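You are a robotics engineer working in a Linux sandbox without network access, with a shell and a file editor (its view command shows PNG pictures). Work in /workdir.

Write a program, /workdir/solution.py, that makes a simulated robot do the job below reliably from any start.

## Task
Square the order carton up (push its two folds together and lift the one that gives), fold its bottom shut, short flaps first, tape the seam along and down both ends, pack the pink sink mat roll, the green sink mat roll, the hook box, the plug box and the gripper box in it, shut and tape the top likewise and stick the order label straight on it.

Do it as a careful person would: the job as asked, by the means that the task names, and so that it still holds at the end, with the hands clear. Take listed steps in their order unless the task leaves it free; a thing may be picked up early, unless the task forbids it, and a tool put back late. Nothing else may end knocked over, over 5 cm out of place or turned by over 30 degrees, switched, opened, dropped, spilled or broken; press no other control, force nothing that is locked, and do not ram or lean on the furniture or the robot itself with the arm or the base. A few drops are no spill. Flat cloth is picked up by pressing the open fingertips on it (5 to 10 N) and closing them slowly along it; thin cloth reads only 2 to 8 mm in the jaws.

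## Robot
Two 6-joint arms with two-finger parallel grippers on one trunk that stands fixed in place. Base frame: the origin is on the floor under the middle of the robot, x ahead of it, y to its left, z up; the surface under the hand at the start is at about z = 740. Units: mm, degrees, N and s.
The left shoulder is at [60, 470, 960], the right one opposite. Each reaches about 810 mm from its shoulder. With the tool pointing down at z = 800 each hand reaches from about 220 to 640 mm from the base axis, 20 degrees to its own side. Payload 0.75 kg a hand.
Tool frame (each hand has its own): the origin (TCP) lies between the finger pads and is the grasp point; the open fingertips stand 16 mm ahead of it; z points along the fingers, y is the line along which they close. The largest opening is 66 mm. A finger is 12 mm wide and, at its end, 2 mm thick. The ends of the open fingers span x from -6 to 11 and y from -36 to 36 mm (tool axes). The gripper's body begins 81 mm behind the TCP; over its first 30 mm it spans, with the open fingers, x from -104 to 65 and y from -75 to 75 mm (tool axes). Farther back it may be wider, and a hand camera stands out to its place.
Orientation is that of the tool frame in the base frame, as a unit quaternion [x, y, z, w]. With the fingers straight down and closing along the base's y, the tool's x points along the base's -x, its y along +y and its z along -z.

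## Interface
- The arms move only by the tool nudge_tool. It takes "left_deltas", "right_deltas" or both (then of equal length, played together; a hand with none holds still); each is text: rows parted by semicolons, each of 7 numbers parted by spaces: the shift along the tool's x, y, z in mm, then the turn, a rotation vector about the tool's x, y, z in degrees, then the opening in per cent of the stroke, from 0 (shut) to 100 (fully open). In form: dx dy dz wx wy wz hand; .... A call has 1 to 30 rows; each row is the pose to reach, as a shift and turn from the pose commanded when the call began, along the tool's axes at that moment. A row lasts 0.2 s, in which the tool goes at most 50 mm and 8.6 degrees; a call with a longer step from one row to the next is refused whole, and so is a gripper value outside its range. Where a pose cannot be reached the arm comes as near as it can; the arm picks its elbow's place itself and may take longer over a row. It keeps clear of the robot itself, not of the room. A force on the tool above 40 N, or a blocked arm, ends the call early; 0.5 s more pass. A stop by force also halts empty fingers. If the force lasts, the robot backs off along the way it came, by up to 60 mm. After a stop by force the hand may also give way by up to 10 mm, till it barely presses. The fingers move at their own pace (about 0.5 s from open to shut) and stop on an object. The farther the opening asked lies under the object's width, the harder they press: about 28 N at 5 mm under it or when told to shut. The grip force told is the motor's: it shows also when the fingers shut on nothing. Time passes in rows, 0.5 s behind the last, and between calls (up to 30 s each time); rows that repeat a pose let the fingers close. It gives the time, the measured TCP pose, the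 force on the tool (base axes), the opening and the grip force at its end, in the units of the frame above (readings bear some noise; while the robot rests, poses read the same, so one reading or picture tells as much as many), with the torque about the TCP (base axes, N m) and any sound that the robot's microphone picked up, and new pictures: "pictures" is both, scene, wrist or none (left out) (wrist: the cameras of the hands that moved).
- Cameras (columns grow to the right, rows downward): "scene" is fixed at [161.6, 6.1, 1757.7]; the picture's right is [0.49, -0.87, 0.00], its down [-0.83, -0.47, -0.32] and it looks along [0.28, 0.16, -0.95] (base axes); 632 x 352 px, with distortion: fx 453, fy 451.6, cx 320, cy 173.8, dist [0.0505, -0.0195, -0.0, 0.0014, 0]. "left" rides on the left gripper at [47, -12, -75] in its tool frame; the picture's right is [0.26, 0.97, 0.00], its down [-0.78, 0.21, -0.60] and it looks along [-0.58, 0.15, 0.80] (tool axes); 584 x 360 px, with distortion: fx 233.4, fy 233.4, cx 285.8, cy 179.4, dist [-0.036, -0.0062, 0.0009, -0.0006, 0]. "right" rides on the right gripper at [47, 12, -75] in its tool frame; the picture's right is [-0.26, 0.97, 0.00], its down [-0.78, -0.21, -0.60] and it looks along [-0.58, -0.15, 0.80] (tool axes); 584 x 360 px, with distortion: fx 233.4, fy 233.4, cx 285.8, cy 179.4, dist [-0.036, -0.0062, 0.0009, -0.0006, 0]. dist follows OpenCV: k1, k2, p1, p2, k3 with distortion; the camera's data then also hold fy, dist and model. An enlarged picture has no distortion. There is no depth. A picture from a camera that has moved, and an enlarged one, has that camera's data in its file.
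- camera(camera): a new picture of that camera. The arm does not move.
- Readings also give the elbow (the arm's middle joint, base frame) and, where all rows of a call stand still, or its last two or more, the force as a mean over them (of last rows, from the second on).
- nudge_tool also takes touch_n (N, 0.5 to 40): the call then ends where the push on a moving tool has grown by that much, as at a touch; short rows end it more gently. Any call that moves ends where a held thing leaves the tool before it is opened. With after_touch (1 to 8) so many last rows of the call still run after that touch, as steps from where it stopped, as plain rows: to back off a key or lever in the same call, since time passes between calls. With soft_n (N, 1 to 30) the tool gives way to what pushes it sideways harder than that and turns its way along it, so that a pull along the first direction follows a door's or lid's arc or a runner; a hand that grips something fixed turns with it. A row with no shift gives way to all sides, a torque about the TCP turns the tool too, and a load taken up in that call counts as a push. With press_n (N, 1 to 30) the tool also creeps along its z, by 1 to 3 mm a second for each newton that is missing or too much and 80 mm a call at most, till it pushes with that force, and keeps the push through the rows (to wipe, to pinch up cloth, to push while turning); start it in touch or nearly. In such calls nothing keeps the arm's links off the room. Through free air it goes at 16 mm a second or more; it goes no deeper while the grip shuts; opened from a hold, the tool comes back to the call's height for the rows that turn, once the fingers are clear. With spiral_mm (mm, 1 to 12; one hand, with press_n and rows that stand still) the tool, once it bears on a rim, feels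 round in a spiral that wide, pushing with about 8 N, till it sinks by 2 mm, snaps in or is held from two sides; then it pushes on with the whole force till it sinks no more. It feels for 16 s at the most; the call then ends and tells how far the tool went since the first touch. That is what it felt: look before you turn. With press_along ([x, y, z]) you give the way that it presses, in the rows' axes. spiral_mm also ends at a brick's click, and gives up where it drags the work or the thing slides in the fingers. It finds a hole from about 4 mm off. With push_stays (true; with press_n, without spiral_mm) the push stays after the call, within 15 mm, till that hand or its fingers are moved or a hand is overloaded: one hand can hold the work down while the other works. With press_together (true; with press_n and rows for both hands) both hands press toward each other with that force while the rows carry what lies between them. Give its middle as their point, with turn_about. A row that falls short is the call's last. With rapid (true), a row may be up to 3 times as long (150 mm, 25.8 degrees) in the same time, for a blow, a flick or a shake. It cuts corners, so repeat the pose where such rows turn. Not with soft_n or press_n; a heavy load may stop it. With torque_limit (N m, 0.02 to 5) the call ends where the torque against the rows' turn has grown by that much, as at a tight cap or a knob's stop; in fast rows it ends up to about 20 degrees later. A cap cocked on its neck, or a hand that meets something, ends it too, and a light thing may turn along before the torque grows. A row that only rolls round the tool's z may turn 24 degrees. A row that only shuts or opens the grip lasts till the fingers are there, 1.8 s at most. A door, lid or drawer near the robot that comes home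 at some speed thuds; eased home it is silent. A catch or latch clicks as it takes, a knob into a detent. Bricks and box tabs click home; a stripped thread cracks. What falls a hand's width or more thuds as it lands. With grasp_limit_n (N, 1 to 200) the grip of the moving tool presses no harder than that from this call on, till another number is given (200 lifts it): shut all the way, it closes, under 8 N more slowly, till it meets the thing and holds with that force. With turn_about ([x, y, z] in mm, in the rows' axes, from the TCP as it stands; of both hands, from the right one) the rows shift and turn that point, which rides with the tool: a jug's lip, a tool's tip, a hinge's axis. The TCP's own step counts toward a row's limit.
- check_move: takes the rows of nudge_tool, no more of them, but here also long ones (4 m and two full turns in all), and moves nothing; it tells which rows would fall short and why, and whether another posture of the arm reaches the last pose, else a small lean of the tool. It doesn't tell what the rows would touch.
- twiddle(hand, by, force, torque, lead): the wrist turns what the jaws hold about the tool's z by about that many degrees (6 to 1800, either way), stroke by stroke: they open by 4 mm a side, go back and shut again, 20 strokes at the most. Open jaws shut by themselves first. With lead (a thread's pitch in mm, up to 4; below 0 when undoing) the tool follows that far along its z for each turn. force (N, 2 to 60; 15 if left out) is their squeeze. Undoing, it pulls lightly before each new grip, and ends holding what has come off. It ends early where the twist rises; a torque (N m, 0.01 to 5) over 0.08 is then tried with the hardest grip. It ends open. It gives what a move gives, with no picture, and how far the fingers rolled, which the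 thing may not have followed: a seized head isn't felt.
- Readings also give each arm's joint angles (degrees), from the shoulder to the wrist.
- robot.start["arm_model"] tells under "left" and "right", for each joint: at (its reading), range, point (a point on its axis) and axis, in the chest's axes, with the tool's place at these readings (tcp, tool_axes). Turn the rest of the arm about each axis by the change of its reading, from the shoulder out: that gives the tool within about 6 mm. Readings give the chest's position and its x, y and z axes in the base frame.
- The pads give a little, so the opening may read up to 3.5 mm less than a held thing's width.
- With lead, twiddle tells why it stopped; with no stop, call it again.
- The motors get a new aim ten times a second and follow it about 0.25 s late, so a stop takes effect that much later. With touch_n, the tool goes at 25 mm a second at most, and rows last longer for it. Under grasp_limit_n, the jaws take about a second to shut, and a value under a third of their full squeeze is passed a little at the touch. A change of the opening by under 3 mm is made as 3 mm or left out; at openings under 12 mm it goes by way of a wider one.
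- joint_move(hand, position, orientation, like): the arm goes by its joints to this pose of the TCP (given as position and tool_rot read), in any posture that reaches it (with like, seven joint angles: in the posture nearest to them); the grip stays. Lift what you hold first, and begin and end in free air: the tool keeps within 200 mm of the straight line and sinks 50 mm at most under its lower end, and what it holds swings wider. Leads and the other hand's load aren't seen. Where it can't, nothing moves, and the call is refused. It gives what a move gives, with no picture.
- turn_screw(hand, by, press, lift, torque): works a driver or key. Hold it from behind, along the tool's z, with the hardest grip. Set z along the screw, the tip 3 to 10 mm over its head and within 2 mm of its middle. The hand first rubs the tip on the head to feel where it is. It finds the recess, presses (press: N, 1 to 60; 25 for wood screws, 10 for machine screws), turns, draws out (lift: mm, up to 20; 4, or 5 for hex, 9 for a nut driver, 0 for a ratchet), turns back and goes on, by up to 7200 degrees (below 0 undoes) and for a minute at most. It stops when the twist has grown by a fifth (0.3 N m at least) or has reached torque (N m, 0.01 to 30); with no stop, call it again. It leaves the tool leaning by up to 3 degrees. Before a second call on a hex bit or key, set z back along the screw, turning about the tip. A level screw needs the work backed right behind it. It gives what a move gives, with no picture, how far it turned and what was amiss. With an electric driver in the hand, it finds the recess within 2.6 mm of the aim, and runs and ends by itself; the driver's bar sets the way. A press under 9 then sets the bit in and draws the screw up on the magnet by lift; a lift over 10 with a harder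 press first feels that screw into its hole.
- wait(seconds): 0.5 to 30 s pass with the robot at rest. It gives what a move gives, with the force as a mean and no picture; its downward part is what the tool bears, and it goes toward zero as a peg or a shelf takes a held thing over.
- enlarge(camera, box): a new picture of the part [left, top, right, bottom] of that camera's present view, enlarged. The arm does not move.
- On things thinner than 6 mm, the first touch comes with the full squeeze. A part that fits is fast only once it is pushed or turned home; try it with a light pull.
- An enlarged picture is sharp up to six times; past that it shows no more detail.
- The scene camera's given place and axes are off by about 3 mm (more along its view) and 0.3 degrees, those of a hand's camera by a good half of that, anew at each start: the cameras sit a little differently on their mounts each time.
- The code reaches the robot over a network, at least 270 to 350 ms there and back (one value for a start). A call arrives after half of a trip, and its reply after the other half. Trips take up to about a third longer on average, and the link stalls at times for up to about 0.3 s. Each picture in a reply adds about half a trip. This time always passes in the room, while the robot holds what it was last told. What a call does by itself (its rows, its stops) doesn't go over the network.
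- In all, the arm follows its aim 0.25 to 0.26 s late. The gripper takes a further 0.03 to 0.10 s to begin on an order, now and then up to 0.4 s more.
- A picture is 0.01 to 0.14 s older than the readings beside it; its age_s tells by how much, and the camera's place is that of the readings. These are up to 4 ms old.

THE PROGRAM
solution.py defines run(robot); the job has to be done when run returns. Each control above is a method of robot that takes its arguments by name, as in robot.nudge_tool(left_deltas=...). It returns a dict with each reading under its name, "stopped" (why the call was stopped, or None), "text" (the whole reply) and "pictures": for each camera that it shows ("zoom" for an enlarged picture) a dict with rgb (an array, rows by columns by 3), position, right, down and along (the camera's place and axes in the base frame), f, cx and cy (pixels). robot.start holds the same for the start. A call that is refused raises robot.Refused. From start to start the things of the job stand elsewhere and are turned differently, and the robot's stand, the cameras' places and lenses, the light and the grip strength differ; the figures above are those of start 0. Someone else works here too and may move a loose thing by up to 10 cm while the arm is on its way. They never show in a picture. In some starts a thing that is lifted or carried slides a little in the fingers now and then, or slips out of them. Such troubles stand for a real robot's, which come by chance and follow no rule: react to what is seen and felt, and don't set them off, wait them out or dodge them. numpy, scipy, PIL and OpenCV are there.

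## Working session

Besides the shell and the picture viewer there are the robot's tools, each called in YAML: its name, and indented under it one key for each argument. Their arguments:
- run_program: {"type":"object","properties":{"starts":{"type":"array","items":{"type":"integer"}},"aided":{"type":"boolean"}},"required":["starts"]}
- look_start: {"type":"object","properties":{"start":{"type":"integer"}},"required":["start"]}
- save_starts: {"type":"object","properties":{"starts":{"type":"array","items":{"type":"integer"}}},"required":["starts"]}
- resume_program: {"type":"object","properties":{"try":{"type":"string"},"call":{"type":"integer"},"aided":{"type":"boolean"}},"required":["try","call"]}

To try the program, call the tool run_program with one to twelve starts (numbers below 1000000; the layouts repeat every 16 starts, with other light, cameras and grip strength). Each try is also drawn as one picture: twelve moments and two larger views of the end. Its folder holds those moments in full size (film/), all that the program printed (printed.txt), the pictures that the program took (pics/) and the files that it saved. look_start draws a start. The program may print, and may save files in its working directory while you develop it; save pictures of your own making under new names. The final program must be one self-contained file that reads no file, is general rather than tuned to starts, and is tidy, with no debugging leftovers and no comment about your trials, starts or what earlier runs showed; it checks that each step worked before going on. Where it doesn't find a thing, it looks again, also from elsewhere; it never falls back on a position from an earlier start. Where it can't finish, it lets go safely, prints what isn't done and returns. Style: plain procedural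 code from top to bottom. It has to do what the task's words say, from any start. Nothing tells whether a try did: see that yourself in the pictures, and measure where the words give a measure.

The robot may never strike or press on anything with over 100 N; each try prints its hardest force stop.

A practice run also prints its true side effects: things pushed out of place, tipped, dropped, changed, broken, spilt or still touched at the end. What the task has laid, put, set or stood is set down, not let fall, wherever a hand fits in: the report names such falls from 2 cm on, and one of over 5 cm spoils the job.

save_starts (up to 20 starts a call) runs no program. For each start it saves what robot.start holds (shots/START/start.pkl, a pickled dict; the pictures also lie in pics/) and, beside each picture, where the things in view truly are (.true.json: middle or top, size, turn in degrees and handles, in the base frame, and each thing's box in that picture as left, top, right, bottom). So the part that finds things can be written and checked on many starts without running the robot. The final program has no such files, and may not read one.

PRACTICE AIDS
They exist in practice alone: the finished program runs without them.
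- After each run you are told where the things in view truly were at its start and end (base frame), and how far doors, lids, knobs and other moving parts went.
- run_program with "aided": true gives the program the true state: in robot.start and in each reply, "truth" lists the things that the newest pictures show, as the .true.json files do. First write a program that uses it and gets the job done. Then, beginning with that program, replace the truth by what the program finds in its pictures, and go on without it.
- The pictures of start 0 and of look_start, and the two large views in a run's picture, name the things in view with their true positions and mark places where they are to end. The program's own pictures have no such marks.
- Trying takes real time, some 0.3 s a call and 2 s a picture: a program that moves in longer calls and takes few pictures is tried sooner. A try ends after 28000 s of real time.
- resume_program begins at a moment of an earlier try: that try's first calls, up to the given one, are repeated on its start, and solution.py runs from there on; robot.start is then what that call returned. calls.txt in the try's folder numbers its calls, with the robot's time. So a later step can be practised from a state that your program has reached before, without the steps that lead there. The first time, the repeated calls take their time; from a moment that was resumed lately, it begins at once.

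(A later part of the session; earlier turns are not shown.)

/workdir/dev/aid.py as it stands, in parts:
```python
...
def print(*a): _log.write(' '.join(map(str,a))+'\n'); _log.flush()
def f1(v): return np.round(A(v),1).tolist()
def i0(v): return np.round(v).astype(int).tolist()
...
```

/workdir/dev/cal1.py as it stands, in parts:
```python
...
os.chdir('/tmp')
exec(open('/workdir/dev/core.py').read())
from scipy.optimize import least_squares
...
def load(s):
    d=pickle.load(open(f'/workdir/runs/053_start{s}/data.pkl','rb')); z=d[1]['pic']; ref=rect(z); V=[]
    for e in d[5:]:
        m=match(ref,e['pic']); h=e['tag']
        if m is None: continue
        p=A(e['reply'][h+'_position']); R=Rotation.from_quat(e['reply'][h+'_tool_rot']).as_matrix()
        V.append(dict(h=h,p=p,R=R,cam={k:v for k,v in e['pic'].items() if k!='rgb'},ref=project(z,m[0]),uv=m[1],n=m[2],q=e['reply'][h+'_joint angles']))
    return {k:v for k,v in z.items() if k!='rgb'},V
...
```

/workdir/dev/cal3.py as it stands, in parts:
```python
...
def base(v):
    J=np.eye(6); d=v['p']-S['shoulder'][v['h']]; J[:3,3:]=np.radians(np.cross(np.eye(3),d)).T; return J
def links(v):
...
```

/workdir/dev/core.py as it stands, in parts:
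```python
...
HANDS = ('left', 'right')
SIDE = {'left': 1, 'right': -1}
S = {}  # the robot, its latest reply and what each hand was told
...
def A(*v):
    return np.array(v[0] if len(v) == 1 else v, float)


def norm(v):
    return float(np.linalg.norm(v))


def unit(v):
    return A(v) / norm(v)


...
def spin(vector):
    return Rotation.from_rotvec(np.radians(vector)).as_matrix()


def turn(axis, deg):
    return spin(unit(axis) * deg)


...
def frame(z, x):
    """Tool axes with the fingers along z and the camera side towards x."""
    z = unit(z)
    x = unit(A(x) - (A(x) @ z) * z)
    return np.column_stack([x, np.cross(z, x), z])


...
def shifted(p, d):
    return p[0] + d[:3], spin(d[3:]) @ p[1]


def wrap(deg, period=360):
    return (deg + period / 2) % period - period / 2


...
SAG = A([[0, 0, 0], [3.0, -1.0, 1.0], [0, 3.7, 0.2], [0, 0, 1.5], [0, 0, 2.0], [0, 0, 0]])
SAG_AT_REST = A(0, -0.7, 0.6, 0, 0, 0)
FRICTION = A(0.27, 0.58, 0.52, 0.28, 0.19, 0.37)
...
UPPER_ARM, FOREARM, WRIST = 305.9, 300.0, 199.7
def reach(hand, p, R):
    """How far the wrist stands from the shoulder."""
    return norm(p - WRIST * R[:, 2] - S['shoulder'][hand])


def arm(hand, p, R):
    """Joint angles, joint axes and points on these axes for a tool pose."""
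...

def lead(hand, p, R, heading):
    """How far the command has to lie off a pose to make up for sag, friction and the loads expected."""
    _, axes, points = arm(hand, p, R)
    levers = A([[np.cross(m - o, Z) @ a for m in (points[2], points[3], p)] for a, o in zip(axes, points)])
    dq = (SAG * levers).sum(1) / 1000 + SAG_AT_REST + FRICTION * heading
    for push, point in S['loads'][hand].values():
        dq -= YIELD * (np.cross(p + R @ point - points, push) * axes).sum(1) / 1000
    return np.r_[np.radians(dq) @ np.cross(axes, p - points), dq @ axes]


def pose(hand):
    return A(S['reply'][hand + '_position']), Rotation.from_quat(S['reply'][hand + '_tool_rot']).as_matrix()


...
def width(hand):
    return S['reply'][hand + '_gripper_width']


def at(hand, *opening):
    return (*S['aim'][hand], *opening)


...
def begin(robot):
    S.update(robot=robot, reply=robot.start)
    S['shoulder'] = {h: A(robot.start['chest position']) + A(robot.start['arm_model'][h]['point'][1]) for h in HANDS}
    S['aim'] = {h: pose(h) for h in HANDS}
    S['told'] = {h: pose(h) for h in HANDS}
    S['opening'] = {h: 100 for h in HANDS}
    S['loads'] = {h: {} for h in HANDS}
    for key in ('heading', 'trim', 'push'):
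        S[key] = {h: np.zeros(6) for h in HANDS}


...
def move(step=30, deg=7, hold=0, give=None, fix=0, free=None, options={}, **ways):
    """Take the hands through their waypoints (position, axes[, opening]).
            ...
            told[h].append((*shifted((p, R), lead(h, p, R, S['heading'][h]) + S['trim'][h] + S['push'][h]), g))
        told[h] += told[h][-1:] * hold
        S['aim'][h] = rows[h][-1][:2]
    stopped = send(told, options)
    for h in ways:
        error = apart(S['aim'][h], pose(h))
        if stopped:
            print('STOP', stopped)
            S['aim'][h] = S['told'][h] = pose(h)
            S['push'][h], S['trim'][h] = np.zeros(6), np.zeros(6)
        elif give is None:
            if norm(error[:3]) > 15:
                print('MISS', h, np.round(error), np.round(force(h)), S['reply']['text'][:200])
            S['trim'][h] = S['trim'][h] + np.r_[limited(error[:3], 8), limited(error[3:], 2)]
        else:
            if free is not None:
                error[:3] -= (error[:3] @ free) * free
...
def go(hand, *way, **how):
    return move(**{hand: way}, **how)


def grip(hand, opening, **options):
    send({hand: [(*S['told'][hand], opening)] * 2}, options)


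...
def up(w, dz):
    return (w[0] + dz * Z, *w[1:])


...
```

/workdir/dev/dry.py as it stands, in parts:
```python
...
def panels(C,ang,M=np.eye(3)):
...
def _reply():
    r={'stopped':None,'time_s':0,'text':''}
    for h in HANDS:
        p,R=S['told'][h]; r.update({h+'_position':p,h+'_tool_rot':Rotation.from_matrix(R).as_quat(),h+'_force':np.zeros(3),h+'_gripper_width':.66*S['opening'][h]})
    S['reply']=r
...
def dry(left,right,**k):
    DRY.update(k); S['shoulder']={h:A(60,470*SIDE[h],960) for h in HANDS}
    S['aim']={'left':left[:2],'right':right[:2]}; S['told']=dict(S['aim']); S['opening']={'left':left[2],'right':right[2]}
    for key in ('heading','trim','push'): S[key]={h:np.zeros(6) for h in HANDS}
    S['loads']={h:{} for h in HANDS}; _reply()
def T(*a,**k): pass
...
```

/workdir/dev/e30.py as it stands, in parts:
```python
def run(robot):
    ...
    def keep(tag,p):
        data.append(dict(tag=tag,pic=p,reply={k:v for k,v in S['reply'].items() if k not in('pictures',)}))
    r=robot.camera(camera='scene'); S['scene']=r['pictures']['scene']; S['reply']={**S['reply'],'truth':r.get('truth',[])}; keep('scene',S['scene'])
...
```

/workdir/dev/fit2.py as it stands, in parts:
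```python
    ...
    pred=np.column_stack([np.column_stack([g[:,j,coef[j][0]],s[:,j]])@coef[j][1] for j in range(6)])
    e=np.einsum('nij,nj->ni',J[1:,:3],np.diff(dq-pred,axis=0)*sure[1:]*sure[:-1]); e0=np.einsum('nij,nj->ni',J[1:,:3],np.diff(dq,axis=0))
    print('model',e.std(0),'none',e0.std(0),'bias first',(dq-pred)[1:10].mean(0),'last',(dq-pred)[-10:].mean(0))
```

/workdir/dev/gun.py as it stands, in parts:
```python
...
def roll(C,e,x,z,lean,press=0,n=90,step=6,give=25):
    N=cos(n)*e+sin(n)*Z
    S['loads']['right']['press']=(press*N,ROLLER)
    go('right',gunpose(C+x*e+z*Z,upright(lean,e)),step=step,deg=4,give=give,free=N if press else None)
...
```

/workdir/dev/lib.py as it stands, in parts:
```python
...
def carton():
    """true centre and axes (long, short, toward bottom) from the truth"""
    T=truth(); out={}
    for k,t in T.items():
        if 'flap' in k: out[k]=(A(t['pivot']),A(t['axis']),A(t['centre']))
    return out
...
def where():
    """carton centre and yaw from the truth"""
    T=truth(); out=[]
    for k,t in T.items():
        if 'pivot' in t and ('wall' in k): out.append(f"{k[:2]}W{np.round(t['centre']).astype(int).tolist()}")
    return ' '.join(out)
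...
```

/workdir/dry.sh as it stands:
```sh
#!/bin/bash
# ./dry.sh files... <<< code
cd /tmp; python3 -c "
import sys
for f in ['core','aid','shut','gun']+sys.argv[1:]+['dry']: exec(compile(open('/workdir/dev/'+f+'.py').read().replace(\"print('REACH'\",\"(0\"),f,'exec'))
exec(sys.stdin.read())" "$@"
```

View /workdir/pics/m.png

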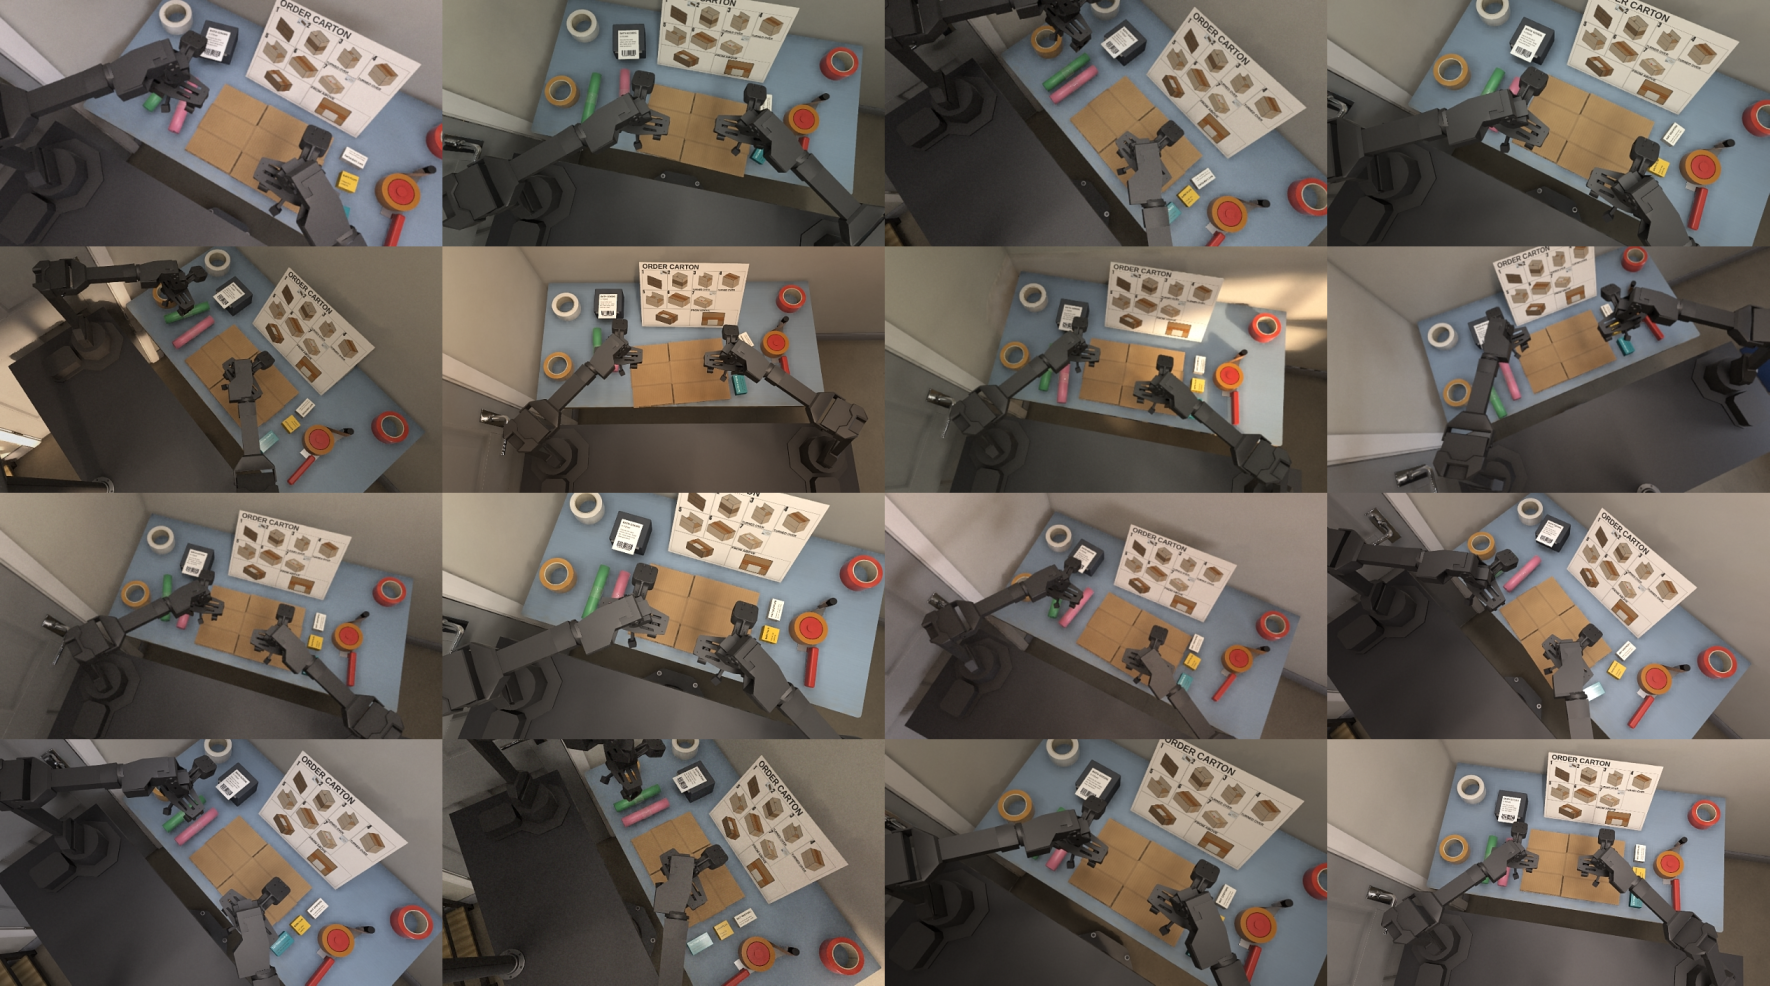

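```bash
cd /workdir && cat > dev/see.py <<'E'


# ---------------------------------------------------------------- seeing

def project(cam, points):
    d = A(points) - cam['position']
    depth = np.maximum(d @ cam['along'], 1)
    x, y = d @ cam['right'] / depth, d @ cam['down'] / depth
    k1, k2, p1, p2, k3 = cam.get('dist', [0] * 5)
    r2 = np.minimum(x * x + y * y, 4)
    s = 1 + r2 * (k1 + r2 * (k2 + r2 * k3))
    x, y = x * s + 2 * p1 * x * y + p2 * (r2 + 2 * x * x), y * s + p1 * (r2 + 2 * y * y) + 2 * p2 * x * y
    return np.stack([cam['cx'] + cam['f'] * x, cam['cy'] + cam.get('fy', cam['f']) * y], -1)


def rays(cam, pixels):
    K = A([[cam['f'], 0, cam['cx']], [0, cam.get('fy', cam['f']), cam['cy']], [0, 0, 1]])
    xy = cv2.undistortPoints(A(pixels).reshape(-1, 1, 2), K, A(cam.get('dist', [0] * 5))).reshape(-1, 2)
    return xy[:, :1] * cam['right'] + xy[:, 1:] * cam['down'] + cam['along']


def at_height(cam, pixels, z):
    d = rays(cam, pixels)
    return cam['position'] + d * ((z - cam['position'][2]) / d[:, 2])[:, None]


def moved(cam, d, about):
    R = spin(d[3:])
    return {**cam, 'position': about + d[:3] + R @ (cam['position'] - about),
            **{k: R @ cam[k] for k in ('right', 'down', 'along')}}


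def righted(cam, errors):
    """A picture with its camera's true place, given the errors of its mount and of its arm's joints."""
    if cam['name'] == 'scene':
        return moved(cam, errors['scene'], cam['position'])
    (p, R), e = cam['tool'], errors[cam['name']]
    return moved(moved(cam, np.r_[R @ e[6:9], R @ e[9:]], cam['position']), cam['sway'] @ e[:6], p)


def solid(centre, axes, *size):
    return A(centre), axes, A(size) / 2


def robot_solids():
    """The arms as blocks, a little too large: they hide what lies behind them."""
    out = []
    for h in HANDS:
        p, R = pose(h)
        _, _, joints = arm(h, p, R)
        for z, length, wide, thick in ((7, 22, 34, 14), (-15, 22, 48, 25), (-50, 48, 64, 36)):
            out += [solid(p + R @ A(1, s * (width(h) + thick - 4) / 2, z), R, wide, thick, length) for s in (-1, 1)]
        out += [solid(p + R @ A(0, 0, -90), R, 64, 168, 40), solid(p + R @ A(-20, 0, -112), R, 190, 64, 72),
                solid(p + R @ A(0, 0, -170), R, 96, 96, 140)]
        out += [solid((a + b) / 2, frame(b - a, np.cross(b - a, Z)), 100, 90, norm(b - a) + 70)
                for a, b in (joints[1:3], joints[2:4])]
    return out


def picture(name, point=None, radius=None):
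    """A picture from a camera; with a point, enlarged to show that far round it."""
    if point is None:
        cam = S['lens'][name] = S['robot'].camera(camera=name)['pictures'][name]
    else:
        lens = S['lens'][name]
        rows, columns = lens['rgb'].shape[:2]
        half = np.minimum(lens['f'] * radius / norm(point - lens['position']), rows / 2) * A(columns / rows, 1)
        middle = np.clip(project(lens, point), half, A(columns, rows) - half)
        box = np.r_[middle - half, middle + half].round().astype(int).tolist()
        cam = S['robot'].enlarge(camera=name, box=box)['pictures']['zoom']
    cam = {**cam, 'name': name, 'robot': robot_solids(), **{k: A(cam[k]) for k in ('position', 'right', 'down', 'along')}}
    if name in HANDS:
        cam.update(tool=reading(name), sway=sway(name, *reading(name)))
    return cam


def view(*where):
    return righted(picture(*where), S['errors'])


def first_hit(cam, pixels, solids):
    """For each pixel, the number of the solid that shows there, or -1."""
    d = rays(cam, pixels)
    nearest, which = np.full(len(d), np.inf), np.full(len(d), -1)
    for k, (centre, axes, half) in enumerate(solids):
        origin, way = (cam['position'] - centre) @ axes, d @ axes + 1e-12
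        a, b = (-half - origin) / way, (half - origin) / way
        enters = np.minimum(a, b).max(1)
        hit = (enters < np.maximum(a, b).min(1)) & (enters > 0) & (enters < nearest)
        nearest[hit], which[hit] = enters[hit], k
    return which


def edge_points(solids, spacing):
    """Points along the edges: their solid's number, place and direction in its axes."""
    out = []
    for k, (_, _, half) in enumerate(solids):
        for i in np.flatnonzero(half > 3):
            count = int(max(2, 2 * half[i] // spacing))
            out += [(k, *(half * np.roll([(2 * t + 1) / count - 1, a, b], i)), *np.eye(3)[i])
                    for t in range(count) for a in (-1, 1) for b in (-1, 1)]
    out = A(out)
    return out[:, 0].astype(int), out[:, 1:4], out[:, 4:]


def placed(solids, which, local):
    centres, axes = A([s[0] for s in solids]), A([s[1] for s in solids])
    return centres[which] + np.einsum('nij,nj->ni', axes[which], local)


def outline(cam, solids, points):
    """The edge points that lie on the outline in this picture, with their pixels and outward normals."""
    which, local, along = points
    pixels = project(cam, placed(solids, which, local))
    tangent = project(cam, placed(solids, which, local + along)) - pixels
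    normal = tangent[:, ::-1] * A(1, -1) / (np.linalg.norm(tangent, axis=1, keepdims=True) + 1e-9)
    a, b = (first_hit(cam, pixels + s * normal, solids + cam['robot']) for s in (-0.3, 0.3))
    normal[a < 0] *= -1
    good = ((a < 0) != (b < 0)) & (np.maximum(a, b) < len(solids))
    good &= ((pixels > 4) & (pixels < A(cam['rgb'].shape[1::-1]) - 5)).all(1)
    return np.flatnonzero(good), pixels[good], normal[good]


def sample(image, pixels):
    pixels = pixels.astype(np.float32)
    return cv2.remap(image, pixels[..., 0], pixels[..., 1], cv2.INTER_LINEAR, borderMode=cv2.BORDER_REPLICATE)


def find_edges(rgb, tinted, pixels, normal, span):
    """How far along each normal the thing's colour ends, and whether it clearly does."""
    steps = np.arange(-span - 4, span + 5)
    line = pixels[:, None] + steps[:, None] * normal[:, None]
    mask, colours = sample(tinted, line), sample(rgb, line)
    drop = (mask[:, :-6] + mask[:, 1:-5] - mask[:, 5:-1] - mask[:, 6:]) / 2
    change = np.linalg.norm(colours[:, 2:] - colours[:, :-2], axis=2)
    score = np.where(drop > 0.45, change[:, 2:-2], 0) * np.exp(-(steps[3:-3] / span) ** 2)
    best, rows = score[:, 1:-1].argmax(1) + 3, np.arange(len(pixels))
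    before, peak, after = (change[rows, best + k] for k in (-1, 0, 1))
    shift = np.clip(0.5 * (after - before) / np.maximum(2 * peak - before - after, 1e-6), -1, 1)
    return steps[best + 1] + shift, score[rows, best - 2] > 0


def fit(model, guess, spread, tint, spans=(30, 20, 10, 5, 3), spacing=12):
    """Fit model(x) = (solids, pictures) to the outlines in the pictures.

    Gives x and, for each picture, the share of the outline that was found where the model has it.
    """
    x, spread = A(guess), A(spread)
    solids, cams = model(x)
    points = edge_points(solids, spacing)
    images = [(cam['rgb'].astype(np.float32), tint(cam['rgb']).astype(np.float32)) for cam in cams]
    for span in spans:
        solids, cams = model(x)
        marks = []
        for cam, image in zip(cams, images):
            chosen, pixels, normal = outline(cam, solids, points)
            offset, clear = find_edges(*image, pixels, normal, span) if len(chosen) else (np.zeros(0), np.zeros(0, bool))
            marks.append((chosen[clear], (pixels + offset[:, None] * normal)[clear], normal[clear], len(chosen)))

        def gaps(x):
            solids, cams = model(x)
            P = placed(solids, *points[:2])
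            return [((project(cam, P[k]) - edge) * normal).sum(1) for cam, (k, edge, normal, _) in zip(cams, marks)]

        r = np.concatenate(gaps(x))
        J = np.column_stack([(np.concatenate(gaps(x + 0.01 * d)) - r) / 0.01 for d in np.diag(spread)])
        step = np.zeros(len(x))
        for scale in np.geomspace(span, span / 5, 8):
            weight = 1 / (1 + ((r + J @ step) / scale) ** 2) ** 2 / (span / 2) ** 2
            step = -np.linalg.solve(J.T * weight @ J + np.eye(len(x)), J.T * weight @ r + (x - guess) / spread)
        x = x + step * spread
    return x, [(abs(g) < 2).sum() / max(m[3], 10) for g, m in zip(gaps(x), marks)]


def tinted(hue, within, least, most=1.01):
    """A test for pixels of about this hue whose saturation lies between two bounds."""
    def test(rgb):
        h, s, v = cv2.split(cv2.cvtColor(cv2.GaussianBlur(rgb.astype(np.float32) / 255, (0, 0), 0.6), cv2.COLOR_RGB2HSV))
        return (abs(wrap(h - hue)) < within) & (s > least) & (s < most) & (v > 0.1)
    return test


CARDBOARD = tinted(30, 13, 0.27, 0.75)


def blobs(cam, tint, z):
    """Patches of a colour as rectangles at height z: (centre, long side, short side, yaw), largest first."""
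    mask = cv2.morphologyEx(tint(cam['rgb']).astype(np.uint8), cv2.MORPH_OPEN, np.ones((3, 3)))
    out = []
    for rim in cv2.findContours(mask, cv2.RETR_EXTERNAL, cv2.CHAIN_APPROX_SIMPLE)[0]:
        centre, (a, b), yaw = cv2.minAreaRect(at_height(cam, rim, z)[:, :2].astype(np.float32))
        out.append((A(*centre, z), max(a, b), min(a, b), wrap(yaw + 90 * (a < b), 180)))
    return sorted(out, key=lambda blob: -blob[1] * blob[2])
E
python3 - <<'E'
import re
s=open('/workdir/dev/core.py').read()
s=s.replace('''def lead(hand, p, R, heading):
    """How far the command has to lie off a pose to make up for sag, friction and the loads expected."""
    _, axes, points = arm(hand, p, R)
    levers = A([[np.cross(m - o, Z) @ a for m in (points[2], points[3], p)] for a, o in zip(axes, points)])
    dq = (SAG * levers).sum(1) / 1000 + SAG_AT_REST + FRICTION * heading
''','''def sway(hand, p, R):
    """The tool's shift and turn for one degree of each joint."""
    _, axes, points = arm(hand, p, R)
    return np.vstack([np.radians(np.cross(axes, p - points)).T, axes.T])


def lead(hand, p, R, heading):
    """How far the command has to lie off a pose to make up for sag, friction, joint errors and loads."""
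    _, axes, points = arm(hand, p, R)
    levers = A([[np.cross(m - o, Z) @ a for m in (points[2], points[3], p)] for a, o in zip(axes, points)])
    dq = (SAG * levers).sum(1) / 1000 + SAG_AT_REST + FRICTION * heading - S['errors'][hand][:6]
''')
s=s.replace('''    return np.r_[np.radians(dq) @ np.cross(axes, p - points), dq @ axes]


def pose(hand):
    return A(S['reply'][hand + '_position']), Rotation.from_quat(S['reply'][hand + '_tool_rot']).as_matrix()
''','''    return sway(hand, p, R) @ dq


def reading(hand):
    return A(S['reply'][hand + '_position']), Rotation.from_quat(S['reply'][hand + '_tool_rot']).as_matrix()


def pose(hand):
    """Where the tool truly is."""
    read = reading(hand)
    return shifted(read, sway(hand, *read) @ S['errors'][hand][:6])
''')
s=s.replace('''    S['aim'] = {h: pose(h) for h in HANDS}
    S['told'] = {h: pose(h) for h in HANDS}
''','''    S['errors'] = {'scene': np.zeros(6), 'left': np.zeros(12), 'right': np.zeros(12)}
    S['lens'] = dict(robot.start['pictures'])
    S['aim'] = {h: pose(h) for h in HANDS}
    S['told'] = {h: reading(h) for h in HANDS}
''')
s=s.replace("S['aim'][h] = S['told'][h] = pose(h)","S['aim'][h], S['told'][h] = pose(h), reading(h)")
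open('/workdir/dev/core.py','w').write(s)
E
cat > /tmp/t4.py <<'E'
import pickle,sys,os
os.chdir('/tmp')
exec(open('/workdir/dev/core.py').read()); exec(open('/workdir/dev/see.py').read())
st=pickle.load(open('/workdir/shots/0/start.pkl','rb')); print({k:type(v).__name__ for k,v in st['pictures']['left'].items()})
d=pickle.load(open('/workdir/runs/053_start0/data.pkl','rb')); cam=d[4]['pic']
g=np.stack(np.meshgrid(np.arange(270,-210,-1/3),np.arange(600,280,-1/3)),-1); P=np.stack([g[...,1],g[...,0],0*g[...,0]+753],-1)
cv2.imwrite('/workdir/pics/m.png',sample(cam['rgb'],project(cam,P))[...,::-1])
E
python3 /tmp/t4.py
```

```text
{'position': 'ndarray', 'right': 'ndarray', 'down': 'ndarray', 'along': 'ndarray', 'f': 'float', 'cx': 'float', 'cy': 'float', 'fy': 'float', 'dist': 'ndarray', 'model': 'str', 'age_s': 'float', 'rgb': 'ndarray'}
```

View /workdir/pics/m.png

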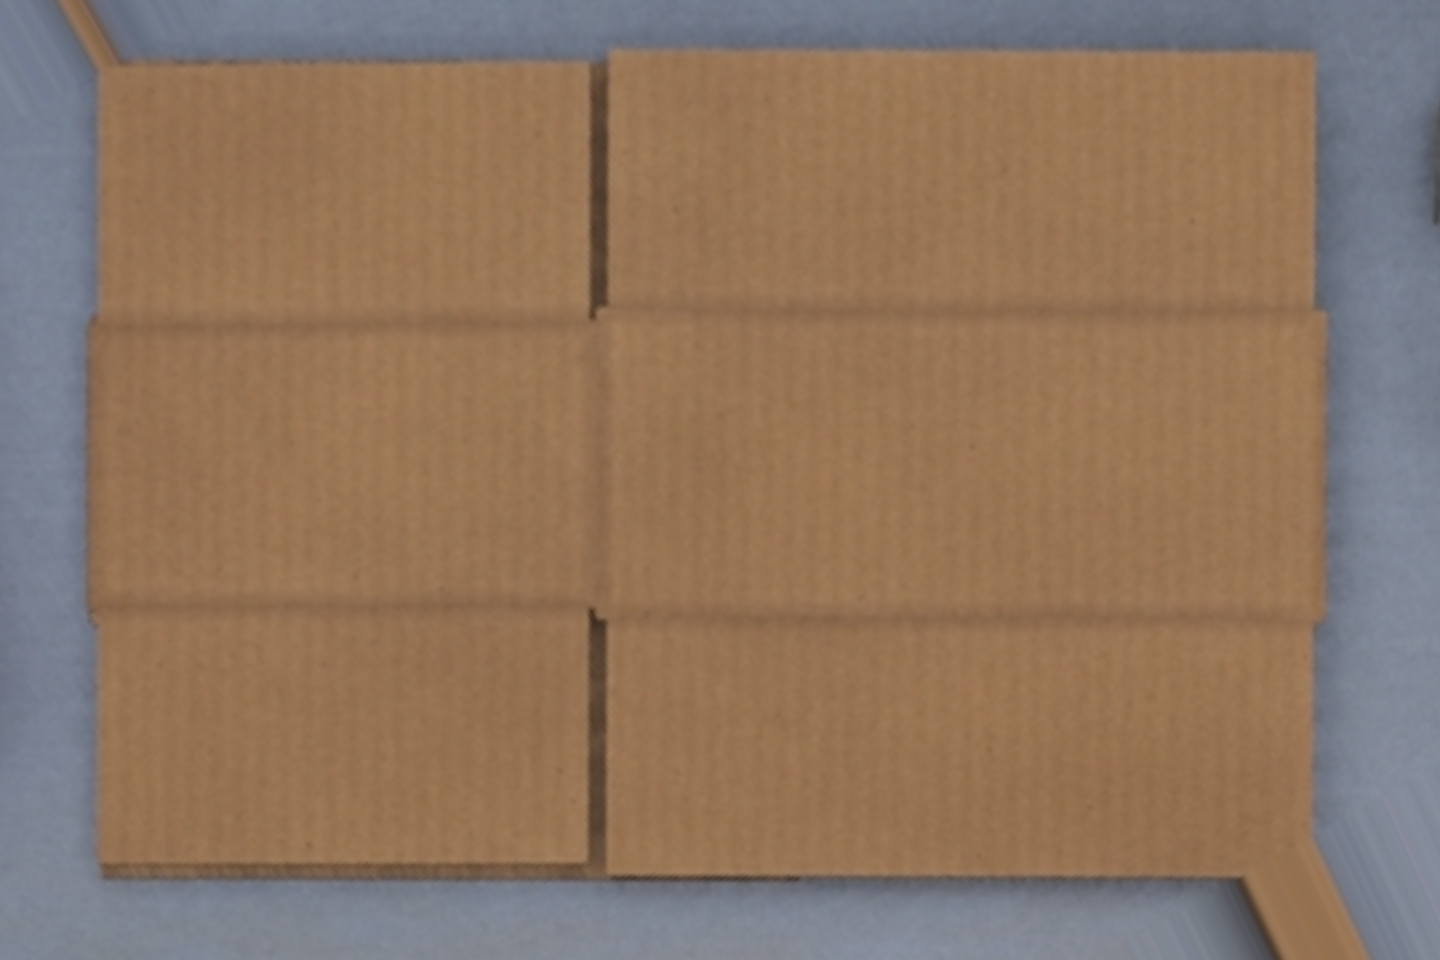

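```bash
cd /workdir && cat > dev/carton.py <<'E'


# ---------------------------------------------------------------- the carton

TABLE = 740
LENGTH, WIDTH, FLAP, BOARD = 240, 170, 86, 3.6
LONG_HINGE, SHORT_HINGE = 50.5, 46.5  # from the middle of the walls


def carton_solids(centre, axes, shear, ahead, behind):
    """The carton's panels. The axes run along the long walls, across them and through the tube.

    ahead and behind give the flaps' angles at the tube's two ends (0: in line with the wall,
    90: shut), in the order: short walls at -e and +e, long walls at +t and -t.
    """
    e, t, a = axes.T
    s = cos(shear) * e + sin(shear) * t
    out = []
    for k, (middle, along, length, hinge) in enumerate((
            (-LENGTH / 2 * e, -s, WIDTH, SHORT_HINGE), (LENGTH / 2 * e, s, WIDTH, SHORT_HINGE),
            (WIDTH / 2 * s, -e, LENGTH, LONG_HINGE), (-WIDTH / 2 * s, e, LENGTH, LONG_HINGE))):
        outward = np.cross(along, a)
        middle = centre + middle + BOARD / 2 * outward
        out.append(solid(middle, frame(a, along), length + 1, BOARD, 2 * hinge))
        for end, angle in ((a, ahead[k]), (-a, behind[k])):
            d = cos(angle) * end - sin(angle) * outward
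            out.append(solid(middle + hinge * end + FLAP / 2 * d, frame(d, along), length - 6, BOARD, FLAP))
    return out


def lying(x, y, yaw, shear):
    """The carton on a long wall, its bottom flaps towards the robot."""
    centre = A(x, y, TABLE + BOARD + WIDTH / 2 * sin(shear))
    return carton_solids(centre, turn(Z, yaw) @ frame(-X, -Y), shear, [0] * 4, [0] * 4)
E
cat > dev/off.py <<'E'
import pickle,sys,os,glob,json,time
os.chdir('/tmp')
for f in ('core','see','carton'): exec(compile(open(f'/workdir/dev/{f}.py').read(),f,'exec'))
np.set_printoptions(precision=2,suppress=True,linewidth=200)
S['shoulder']={h:A(60,470*SIDE[h],960) for h in HANDS}
S['errors']={'scene':np.zeros(6),'left':np.zeros(12),'right':np.zeros(12)}
def fake(**p):
    r=S.setdefault('reply',{})
    for h,v in p.items(): r.update({h+'_position':v[0],h+'_tool_rot':Rotation.from_matrix(v[1]).as_quat(),h+'_gripper_width':66})
def draw(cam,solids,sc=1,col=(0,255,0),im=None):
    if im is None: im=cv2.resize(cam['rgb'],None,fx=sc,fy=sc,interpolation=cv2.INTER_CUBIC)
    for u in outline(cam,solids,edge_points(solids,8))[1]: cv2.circle(im,tuple(int(v) for v in ((u+.5)*sc-.5)*16),12,col,-1,cv2.LINE_AA,4)
    return im
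def show(ims,cols=3,name='m'):
    H=max(i.shape[0] for i in ims); W=max(i.shape[1] for i in ims); out=np.zeros((H*-(-len(ims)//cols),W*cols,3),np.uint8)
    for k,i in enumerate(ims): out[k//cols*H:k//cols*H+i.shape[0],k%cols*W:k%cols*W+i.shape[1]]=i
    cv2.imwrite(f'/workdir/pics/{name}.png',out[...,::-1])
E
cat > dev/design.py <<'E'
exec(open('/workdir/dev/off.py').read())
D=frame(-Z,-X); fake(right=(A(250,-500,1120),D))
st=pickle.load(open('/workdir/shots/0/start.pkl','rb')); L=st['pictures']['left']; SC=st['pictures']['scene']
Rc=Rotation.from_matrix(np.column_stack([unit([0.26,0.97,0]),unit([-.78,.21,-.6]),unit([-.58,.15,.8])])).as_matrix()
def cam_at(p,R):
    fake(left=(p,R)); W=R@Rc
    return {**L,'name':'left','position':p+R@A(47,-12,-75),'right':W[:,0],'down':W[:,1],'along':W[:,2],'robot':robot_solids(),'tool':(p,R),'sway':sway('left',p,R)}
C=A(430,25,750); sig=np.r_[30,30,5,[4]*3,[.3]*3,[1,1,1,2.5,2.5,2.5],[2]*3,[.17]*3]
def err(x): return {'scene':x[3:9],'left':x[9:]}
so=lambda x:lying(430+x[0],25+x[1],x[2],2); pts=edge_points(so(np.zeros(21)),20)
def info(cam):
    k,pix,n=outline(cam,so(np.zeros(21)),pts)
    if len(k)<25: return None,0
    g=lambda x:(project(righted(cam,err(x)),placed(so(x),*pts[:2])[k])*n).sum(1); g0=g(np.zeros(21))
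    J=np.column_stack([(g(.01*d)-g0)/.01 for d in np.diag(sig)]); return J.T@J/1.0**2,len(k)
rng=np.random.default_rng(0); cand=[]
while len(cand)<500:
    p=A(rng.uniform(230,560),rng.uniform(-40,400),rng.uniform(880,1130)).round(-1); yaw=rng.integers(-18,19)*10; 
    lean=rng.integers(0,8)*10; az=rng.integers(-18,19)*10
    R=turn(turn(Z,az)@Y,-lean)@turn(Z,yaw)@D; q=arm('left',p,R)[0]
    if not(250<reach('left',p,R)<565 and abs(q[3])<100 and 30<q[4]<115 and abs(q[5])<140): continue
    c=cam_at(p,R); u=project(c,C)
    if not(170<u[0]<400 and 50<u[1]<220) or min(s[0][2]-np.abs(s[1][2])@s[2] for s in c['robot'][:9])<840 or p[0]+0>560: continue
    I,n=info(c)
    if I is not None: cand.append((p,R,q,I,n,(az,lean,yaw)))
fake(left=(A(250,450,1120),D)); I0=np.eye(21)+4*info({**SC,'name':'scene','robot':[]})[0]
work=[(A(440,240,750),turn(Z,0)@D),(A(280,0,980),frame(A(.1,.3,-1),Y)),(A(400,0,930),frame(A(0,-.5,-1),-X)),(A(400,90,830),frame(A(0,-1,-.3),-X)),(A(600,330,815),frame(A(1,0,-.4),Z)),(A(400,-40,770),frame(A(0,-.3,-1),-Y))]
G=[]
for p,R in work:
    s=sway('left',p,R); g=np.zeros((6,21)); g[:,9:15]=s; g[:3,3:6]=-np.eye(3); g[:3,6:9]=-np.radians(np.cross(np.eye(3),p-SC['position'])).T; g[2,3:9]=0; g[3:]*=2; G.append(g*sig)
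G=np.vstack(G); cost=lambda I:np.sqrt(np.einsum('ij,ji->i',G,np.linalg.solve(I,G.T)))
ch=[]
for k in range(7):
    ch.append(min(range(500),key=lambda i:(cost(I0+sum(cand[j][3] for j in ch)+cand[i][3])**2).sum() if i not in ch else 1e9))
    print(k,cand[ch[-1]][0],cand[ch[-1]][5],cand[ch[-1]][2].round(),cand[ch[-1]][4],cost(I0+sum(cand[j][3] for j in ch)).reshape(-1,6).max(0))
pickle.dump([cand[j] for j in ch],open('views.pkl','wb'))
E
time python3 dev/design.py; python3 - <<'E'
import json,glob
for s in range(16):
    j=json.load(open(glob.glob(f'/workdir/shots/{s}/pics/*scene*.true.json')[0])); j=j if isinstance(j,list) else j['things']
    print([t.get('now') for t in j if 'carton' in t['name'] and 'now' in t],end=' ')
E
```

```text
0 [490.  40. 940.] (np.int64(-90), np.int64(40), np.int64(80)) [ -35.   49.   53.  -38.   58. -100.] 40 [4.24 5.79 4.08 1.42 1.99 1.6 ]
1 [500. 380. 940.] (np.int64(-50), np.int64(70), np.int64(-170)) [  10.   25.  115. -100.   55. -103.] 60 [1.72 1.73 1.98 0.67 0.83 0.81]
2 [320. 210. 950.] (np.int64(-10), np.int64(50), np.int64(170)) [-65.   4. 124.  70.  42.  74.] 90 [1.19 1.05 1.3  0.43 0.51 0.65]
3 [260. -10. 970.] (np.int64(-10), np.int64(30), np.int64(-30)) [-78.  36.  66.  30.  68. -57.] 37 [0.85 0.98 0.63 0.36 0.4  0.64]
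4 [340. 220. 910.] (np.int64(90), np.int64(0), np.int64(-50)) [-42.  21.  96.   0.  63.   8.] 42 [0.75 0.91 0.55 0.34 0.37 0.64]
5 [510. 320. 920.] (np.int64(-140), np.int64(30), np.int64(-130)) [ -9.  51.  50. -23.  99. 121.] 49 [0.7  0.9  0.44 0.34 0.35 0.64]
6 [440. 200. 900.] (np.int64(-60), np.int64(30), np.int64(-70)) [-29.  25.  99. -28.  33.  61.] 28 [0.7  0.89 0.4  0.33 0.35 0.64]
[0.0, 0.0, 2.0, 0.0, 178.0, 0.0, 0.0, 0.0] [0.0, 178.0, 0.0, 0.0, 0.0, 2.0, 0.0, 0.0] [0.0, 178.0, 0.0, 0.0, 0.0, 2.0] [0.0, 0.0, 0.0, 178.0, 2.0, 0.0, 0.0, 0.0] [0.0, 178.0, 0.0, 0.0, 0.0, 2.0, 0.0] [0.0, 178.0, 2.0, 0.0, 0.0, 0.0, 0.0, 0.0] [0.0, 2.0, 0.0, 0.0, 0.0, 0.0, 178.0, 0.0] [2.0, 0.0, 0.0, 0.0, 0.0, 0.0, 178.0, 0.0] [0.0, 2.0, 0.0, 0.0, 0.0, 0.0, 178.0, 0.0] [0.0, 0.0, 0.0, 2.0, 178.0, 0.0, 0.0, 0.0] [0.0, 2.0, 0.0, 0.0, 178.0, 0.0, 0.0] [0.0, 178.0, 0.0, 0.0, 0.0, 2.0, 0.0, 0.0] [0.0, 0.0, 2.0, 178.0, 0.0, 0.0, 0.0, 0.0] [0.0, 178.0, 0.0, 0.0, 0.0, 2.0, 0.0, 0.0] [0.0, 2.0, 0.0, 0.0, 178.0, 0.0, 0.0, 0.0] [0.0, 0.0, 2.0, 0.0, 178.0, 0.0, 0.0, 0.0] 
real	0m14.863s
user	0m14.262s
sys	0m0.133s
```

```bash
cd /workdir && python3 - <<'E'
s=open('/workdir/dev/core.py').read()
s=s.replace('''def sway(hand, p, R):''','''def tool_at(hand, q):
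    upper = turn(Z, q[0]) @ turn(Y, q[1])
    fore = upper @ turn(Y, q[2])
    R = fore @ turn(Z, q[3]) @ turn(Y, q[4]) @ turn(Z, q[5])
    return S['shoulder'][hand] + UPPER_ARM * upper[:, 2] + FOREARM * fore[:, 2] + WRIST * R[:, 2], R


def sway(hand, p, R):''')
s=s.replace('''def grip(hand, opening''','''def swing(hand, goal):
    """Waypoints to a pose along which all joints turn evenly."""
    a, b = arm(hand, *S['aim'][hand])[0], arm(hand, *goal[:2])[0]
    return [(*tool_at(hand, q), *goal[2:]) for q in np.linspace(a, b, int(norm(b - a) // 7) + 2)[1:]]


def grip(hand, opening''')
open('/workdir/dev/core.py','w').write(s)
E
cat > dev/calib.py <<'E'


# ---------------------------------------------------------------- calibration

DOWN = frame(-Z, -X)
PARK = {'left': (A(250, 450, 1120), DOWN, 100), 'right': (A(250, -500, 1120), DOWN, 100)}
WORK = A(430, 20, 780)

# Postures of the left arm from which its camera sees the flat carton; the right arm mirrors them.
VIEWS = A([[10, 22, 112, -100, 58, -103], [-35, 47, 53, -38, 60, -100], [-78, 36, 66, 30, 68, -57],
           [-42, 19, 96, 0, 65, 8], [-65, 3, 122, 70, 44, 74], [-9, 48, 50, -23, 101, 121]])


def park(*hands):
    move(step=45, deg=8, **{h: [up(at(h), max(0, 1000 - at(h)[0][2]))] for h in hands})
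    move(step=45, deg=8, **{h: swing(h, PARK[h]) for h in hands})


def survey():
    shots = [picture('scene', WORK, 230)]
    for h in HANDS:
        for q in VIEWS * A(SIDE[h], 1, 1, SIDE[h], 1, SIDE[h]):
            go(h, *swing(h, tool_at(h, q)), step=45, deg=8, hold=2)
            shots.append(picture(h))
        park(h)
    return shots + [picture('scene', WORK, 230)]


def adjust(shots):
    """Find the errors of the joints' readings and of the cameras' mounts from views of the flat carton."""
    def errors(x):
        return {'scene': x[3:9], 'left': x[9:21], 'right': x[21:]}

    def model(x):
        return lying(*x[:3], 2), [righted(cam, errors(x)) for cam in shots]

    centre, _, _, yaw = blobs(shots[0], CARDBOARD, TABLE + 10)[0]
    guess = np.r_[centre[:2], wrap(yaw + 90, 180), np.zeros(30)]
    spread = np.r_[15, 15, 4, 4, 4, 6, [0.3] * 3, 2 * ([1] * 3 + [2.5] * 3 + [2] * 3 + [0.17] * 3)]
    x, found = fit(model, guess, spread, CARDBOARD, spans=(45, 35, 25, 15, 8, 4, 3, 3))
    return x, errors(x), found
E
cat > dev/e31.py <<'E'
def run(robot):
    begin(robot); park(*HANDS); T('park',pic=False)
    shots=survey(); more=[picture('scene')]
    r=robot.camera(camera='scene'); tr=r['truth']
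    for P,w in ((A(650,330,815),90),(A(440,-240,775),170),(A(440,350,760),150),(A(470,-380,770),190)): more.append(picture('scene',P,w))
    pickle.dump((shots,more,tr),open('data.pkl','wb'))
    x,e,found=adjust(shots); print(f1(x),np.round(found,2))
E
cat > c.sh <<'E'
#!/bin/bash
cd /workdir; cat dev/core.py dev/see.py dev/carton.py dev/calib.py dev/aid.py dev/shut.py dev/gun.py dev/$1.py > solution.py
if [ -n "$2" ]; then python3 - $2 $3 >> solution.py <<'P'
import sys,glob,pickle,base64,zlib
D=glob.glob(f'runs/{sys.argv[1]}*')[0]
f=glob.glob(f'{D}/**/ck_{sys.argv[2]}.pkl',recursive=True)[0]
b=open(f,'rb').read(); t=pickle.loads(b)['time']
c=min((abs(float(l.split()[1])-t),int(l.split()[0])) for l in open(D+'/calls.txt') if 'wait' in l)
print('CK=%r'%base64.b64encode(zlib.compress(b)).decode())
print(D,'call',c[1],file=sys.stderr)
P
fi
E
sed -i "s/\['core','aid','shut','gun'\]/['core','see','carton','calib','aid','shut','gun']/" dry.sh
sed -i "s/^S\['shoulder'\]={h:A(60,470\*SIDE\[h\],960) for h in HANDS}/&; S['errors']={'scene':np.zeros(6),'left':np.zeros(12),'right':np.zeros(12)}/" dev/dry.py
./dry.sh <<'E'
dry((A(346,235,1069),DOWN,100),(A(280,-69,1079),DOWN,100),ang=None,lim=90,more={'things':(A(480,0,770),np.eye(3),A(250,600,50))})
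def picture(*a): print('   ',[i0(at(h)[0]) for h in HANDS])
park(*HANDS); survey()
E
./c.sh e31
```

```text
park:15 l:482[0,92,39] r:557[0,102,61]
park:16 l:474[0,104,36] r:552[0,104,57]
    [[250, 450, 1120], [250, -500, 1120]]
survey:23 l:404[100,102,103]
    [[509, 380, 983], [250, -500, 1120]]
survey:23 l:542[96,60,103]
    [[485, 42, 965], [250, -500, 1120]]
survey:23 l:541[36,68,98]
    [[257, -13, 973], [250, -500, 1120]]
survey:23 l:501[28,68,52]
    [[336, 221, 923], [250, -500, 1120]]
survey:23 l:402[70,64,74]
    [[327, 206, 972], [250, -500, 1120]]
survey:23 l:549[66,101,121]
    [[504, 322, 950], [250, -500, 1120]]
park:15 l:566[24,109,119]
park:16 l:561[23,109,112]
survey:23 r:405[100,102,103]
    [[250, 450, 1120], [509, -380, 983]]
survey:23 r:542[96,60,103]
    [[250, 450, 1120], [485, -42, 965]]
survey:23 r:541[36,68,98]
    [[250, 450, 1120], [257, 13, 973]]
survey:23 r:501[28,68,52]
    [[250, 450, 1120], [336, -221, 923]]
survey:23 r:402[70,64,74]
    [[250, 450, 1120], [327, -206, 972]]
survey:23 r:549[66,101,121]
    [[250, 450, 1120], [504, -322, 950]]
park:15 r:566[24,109,119]
park:16 r:561[23,109,112]
    [[250, 450, 1120], [250, -500, 1120]]
```

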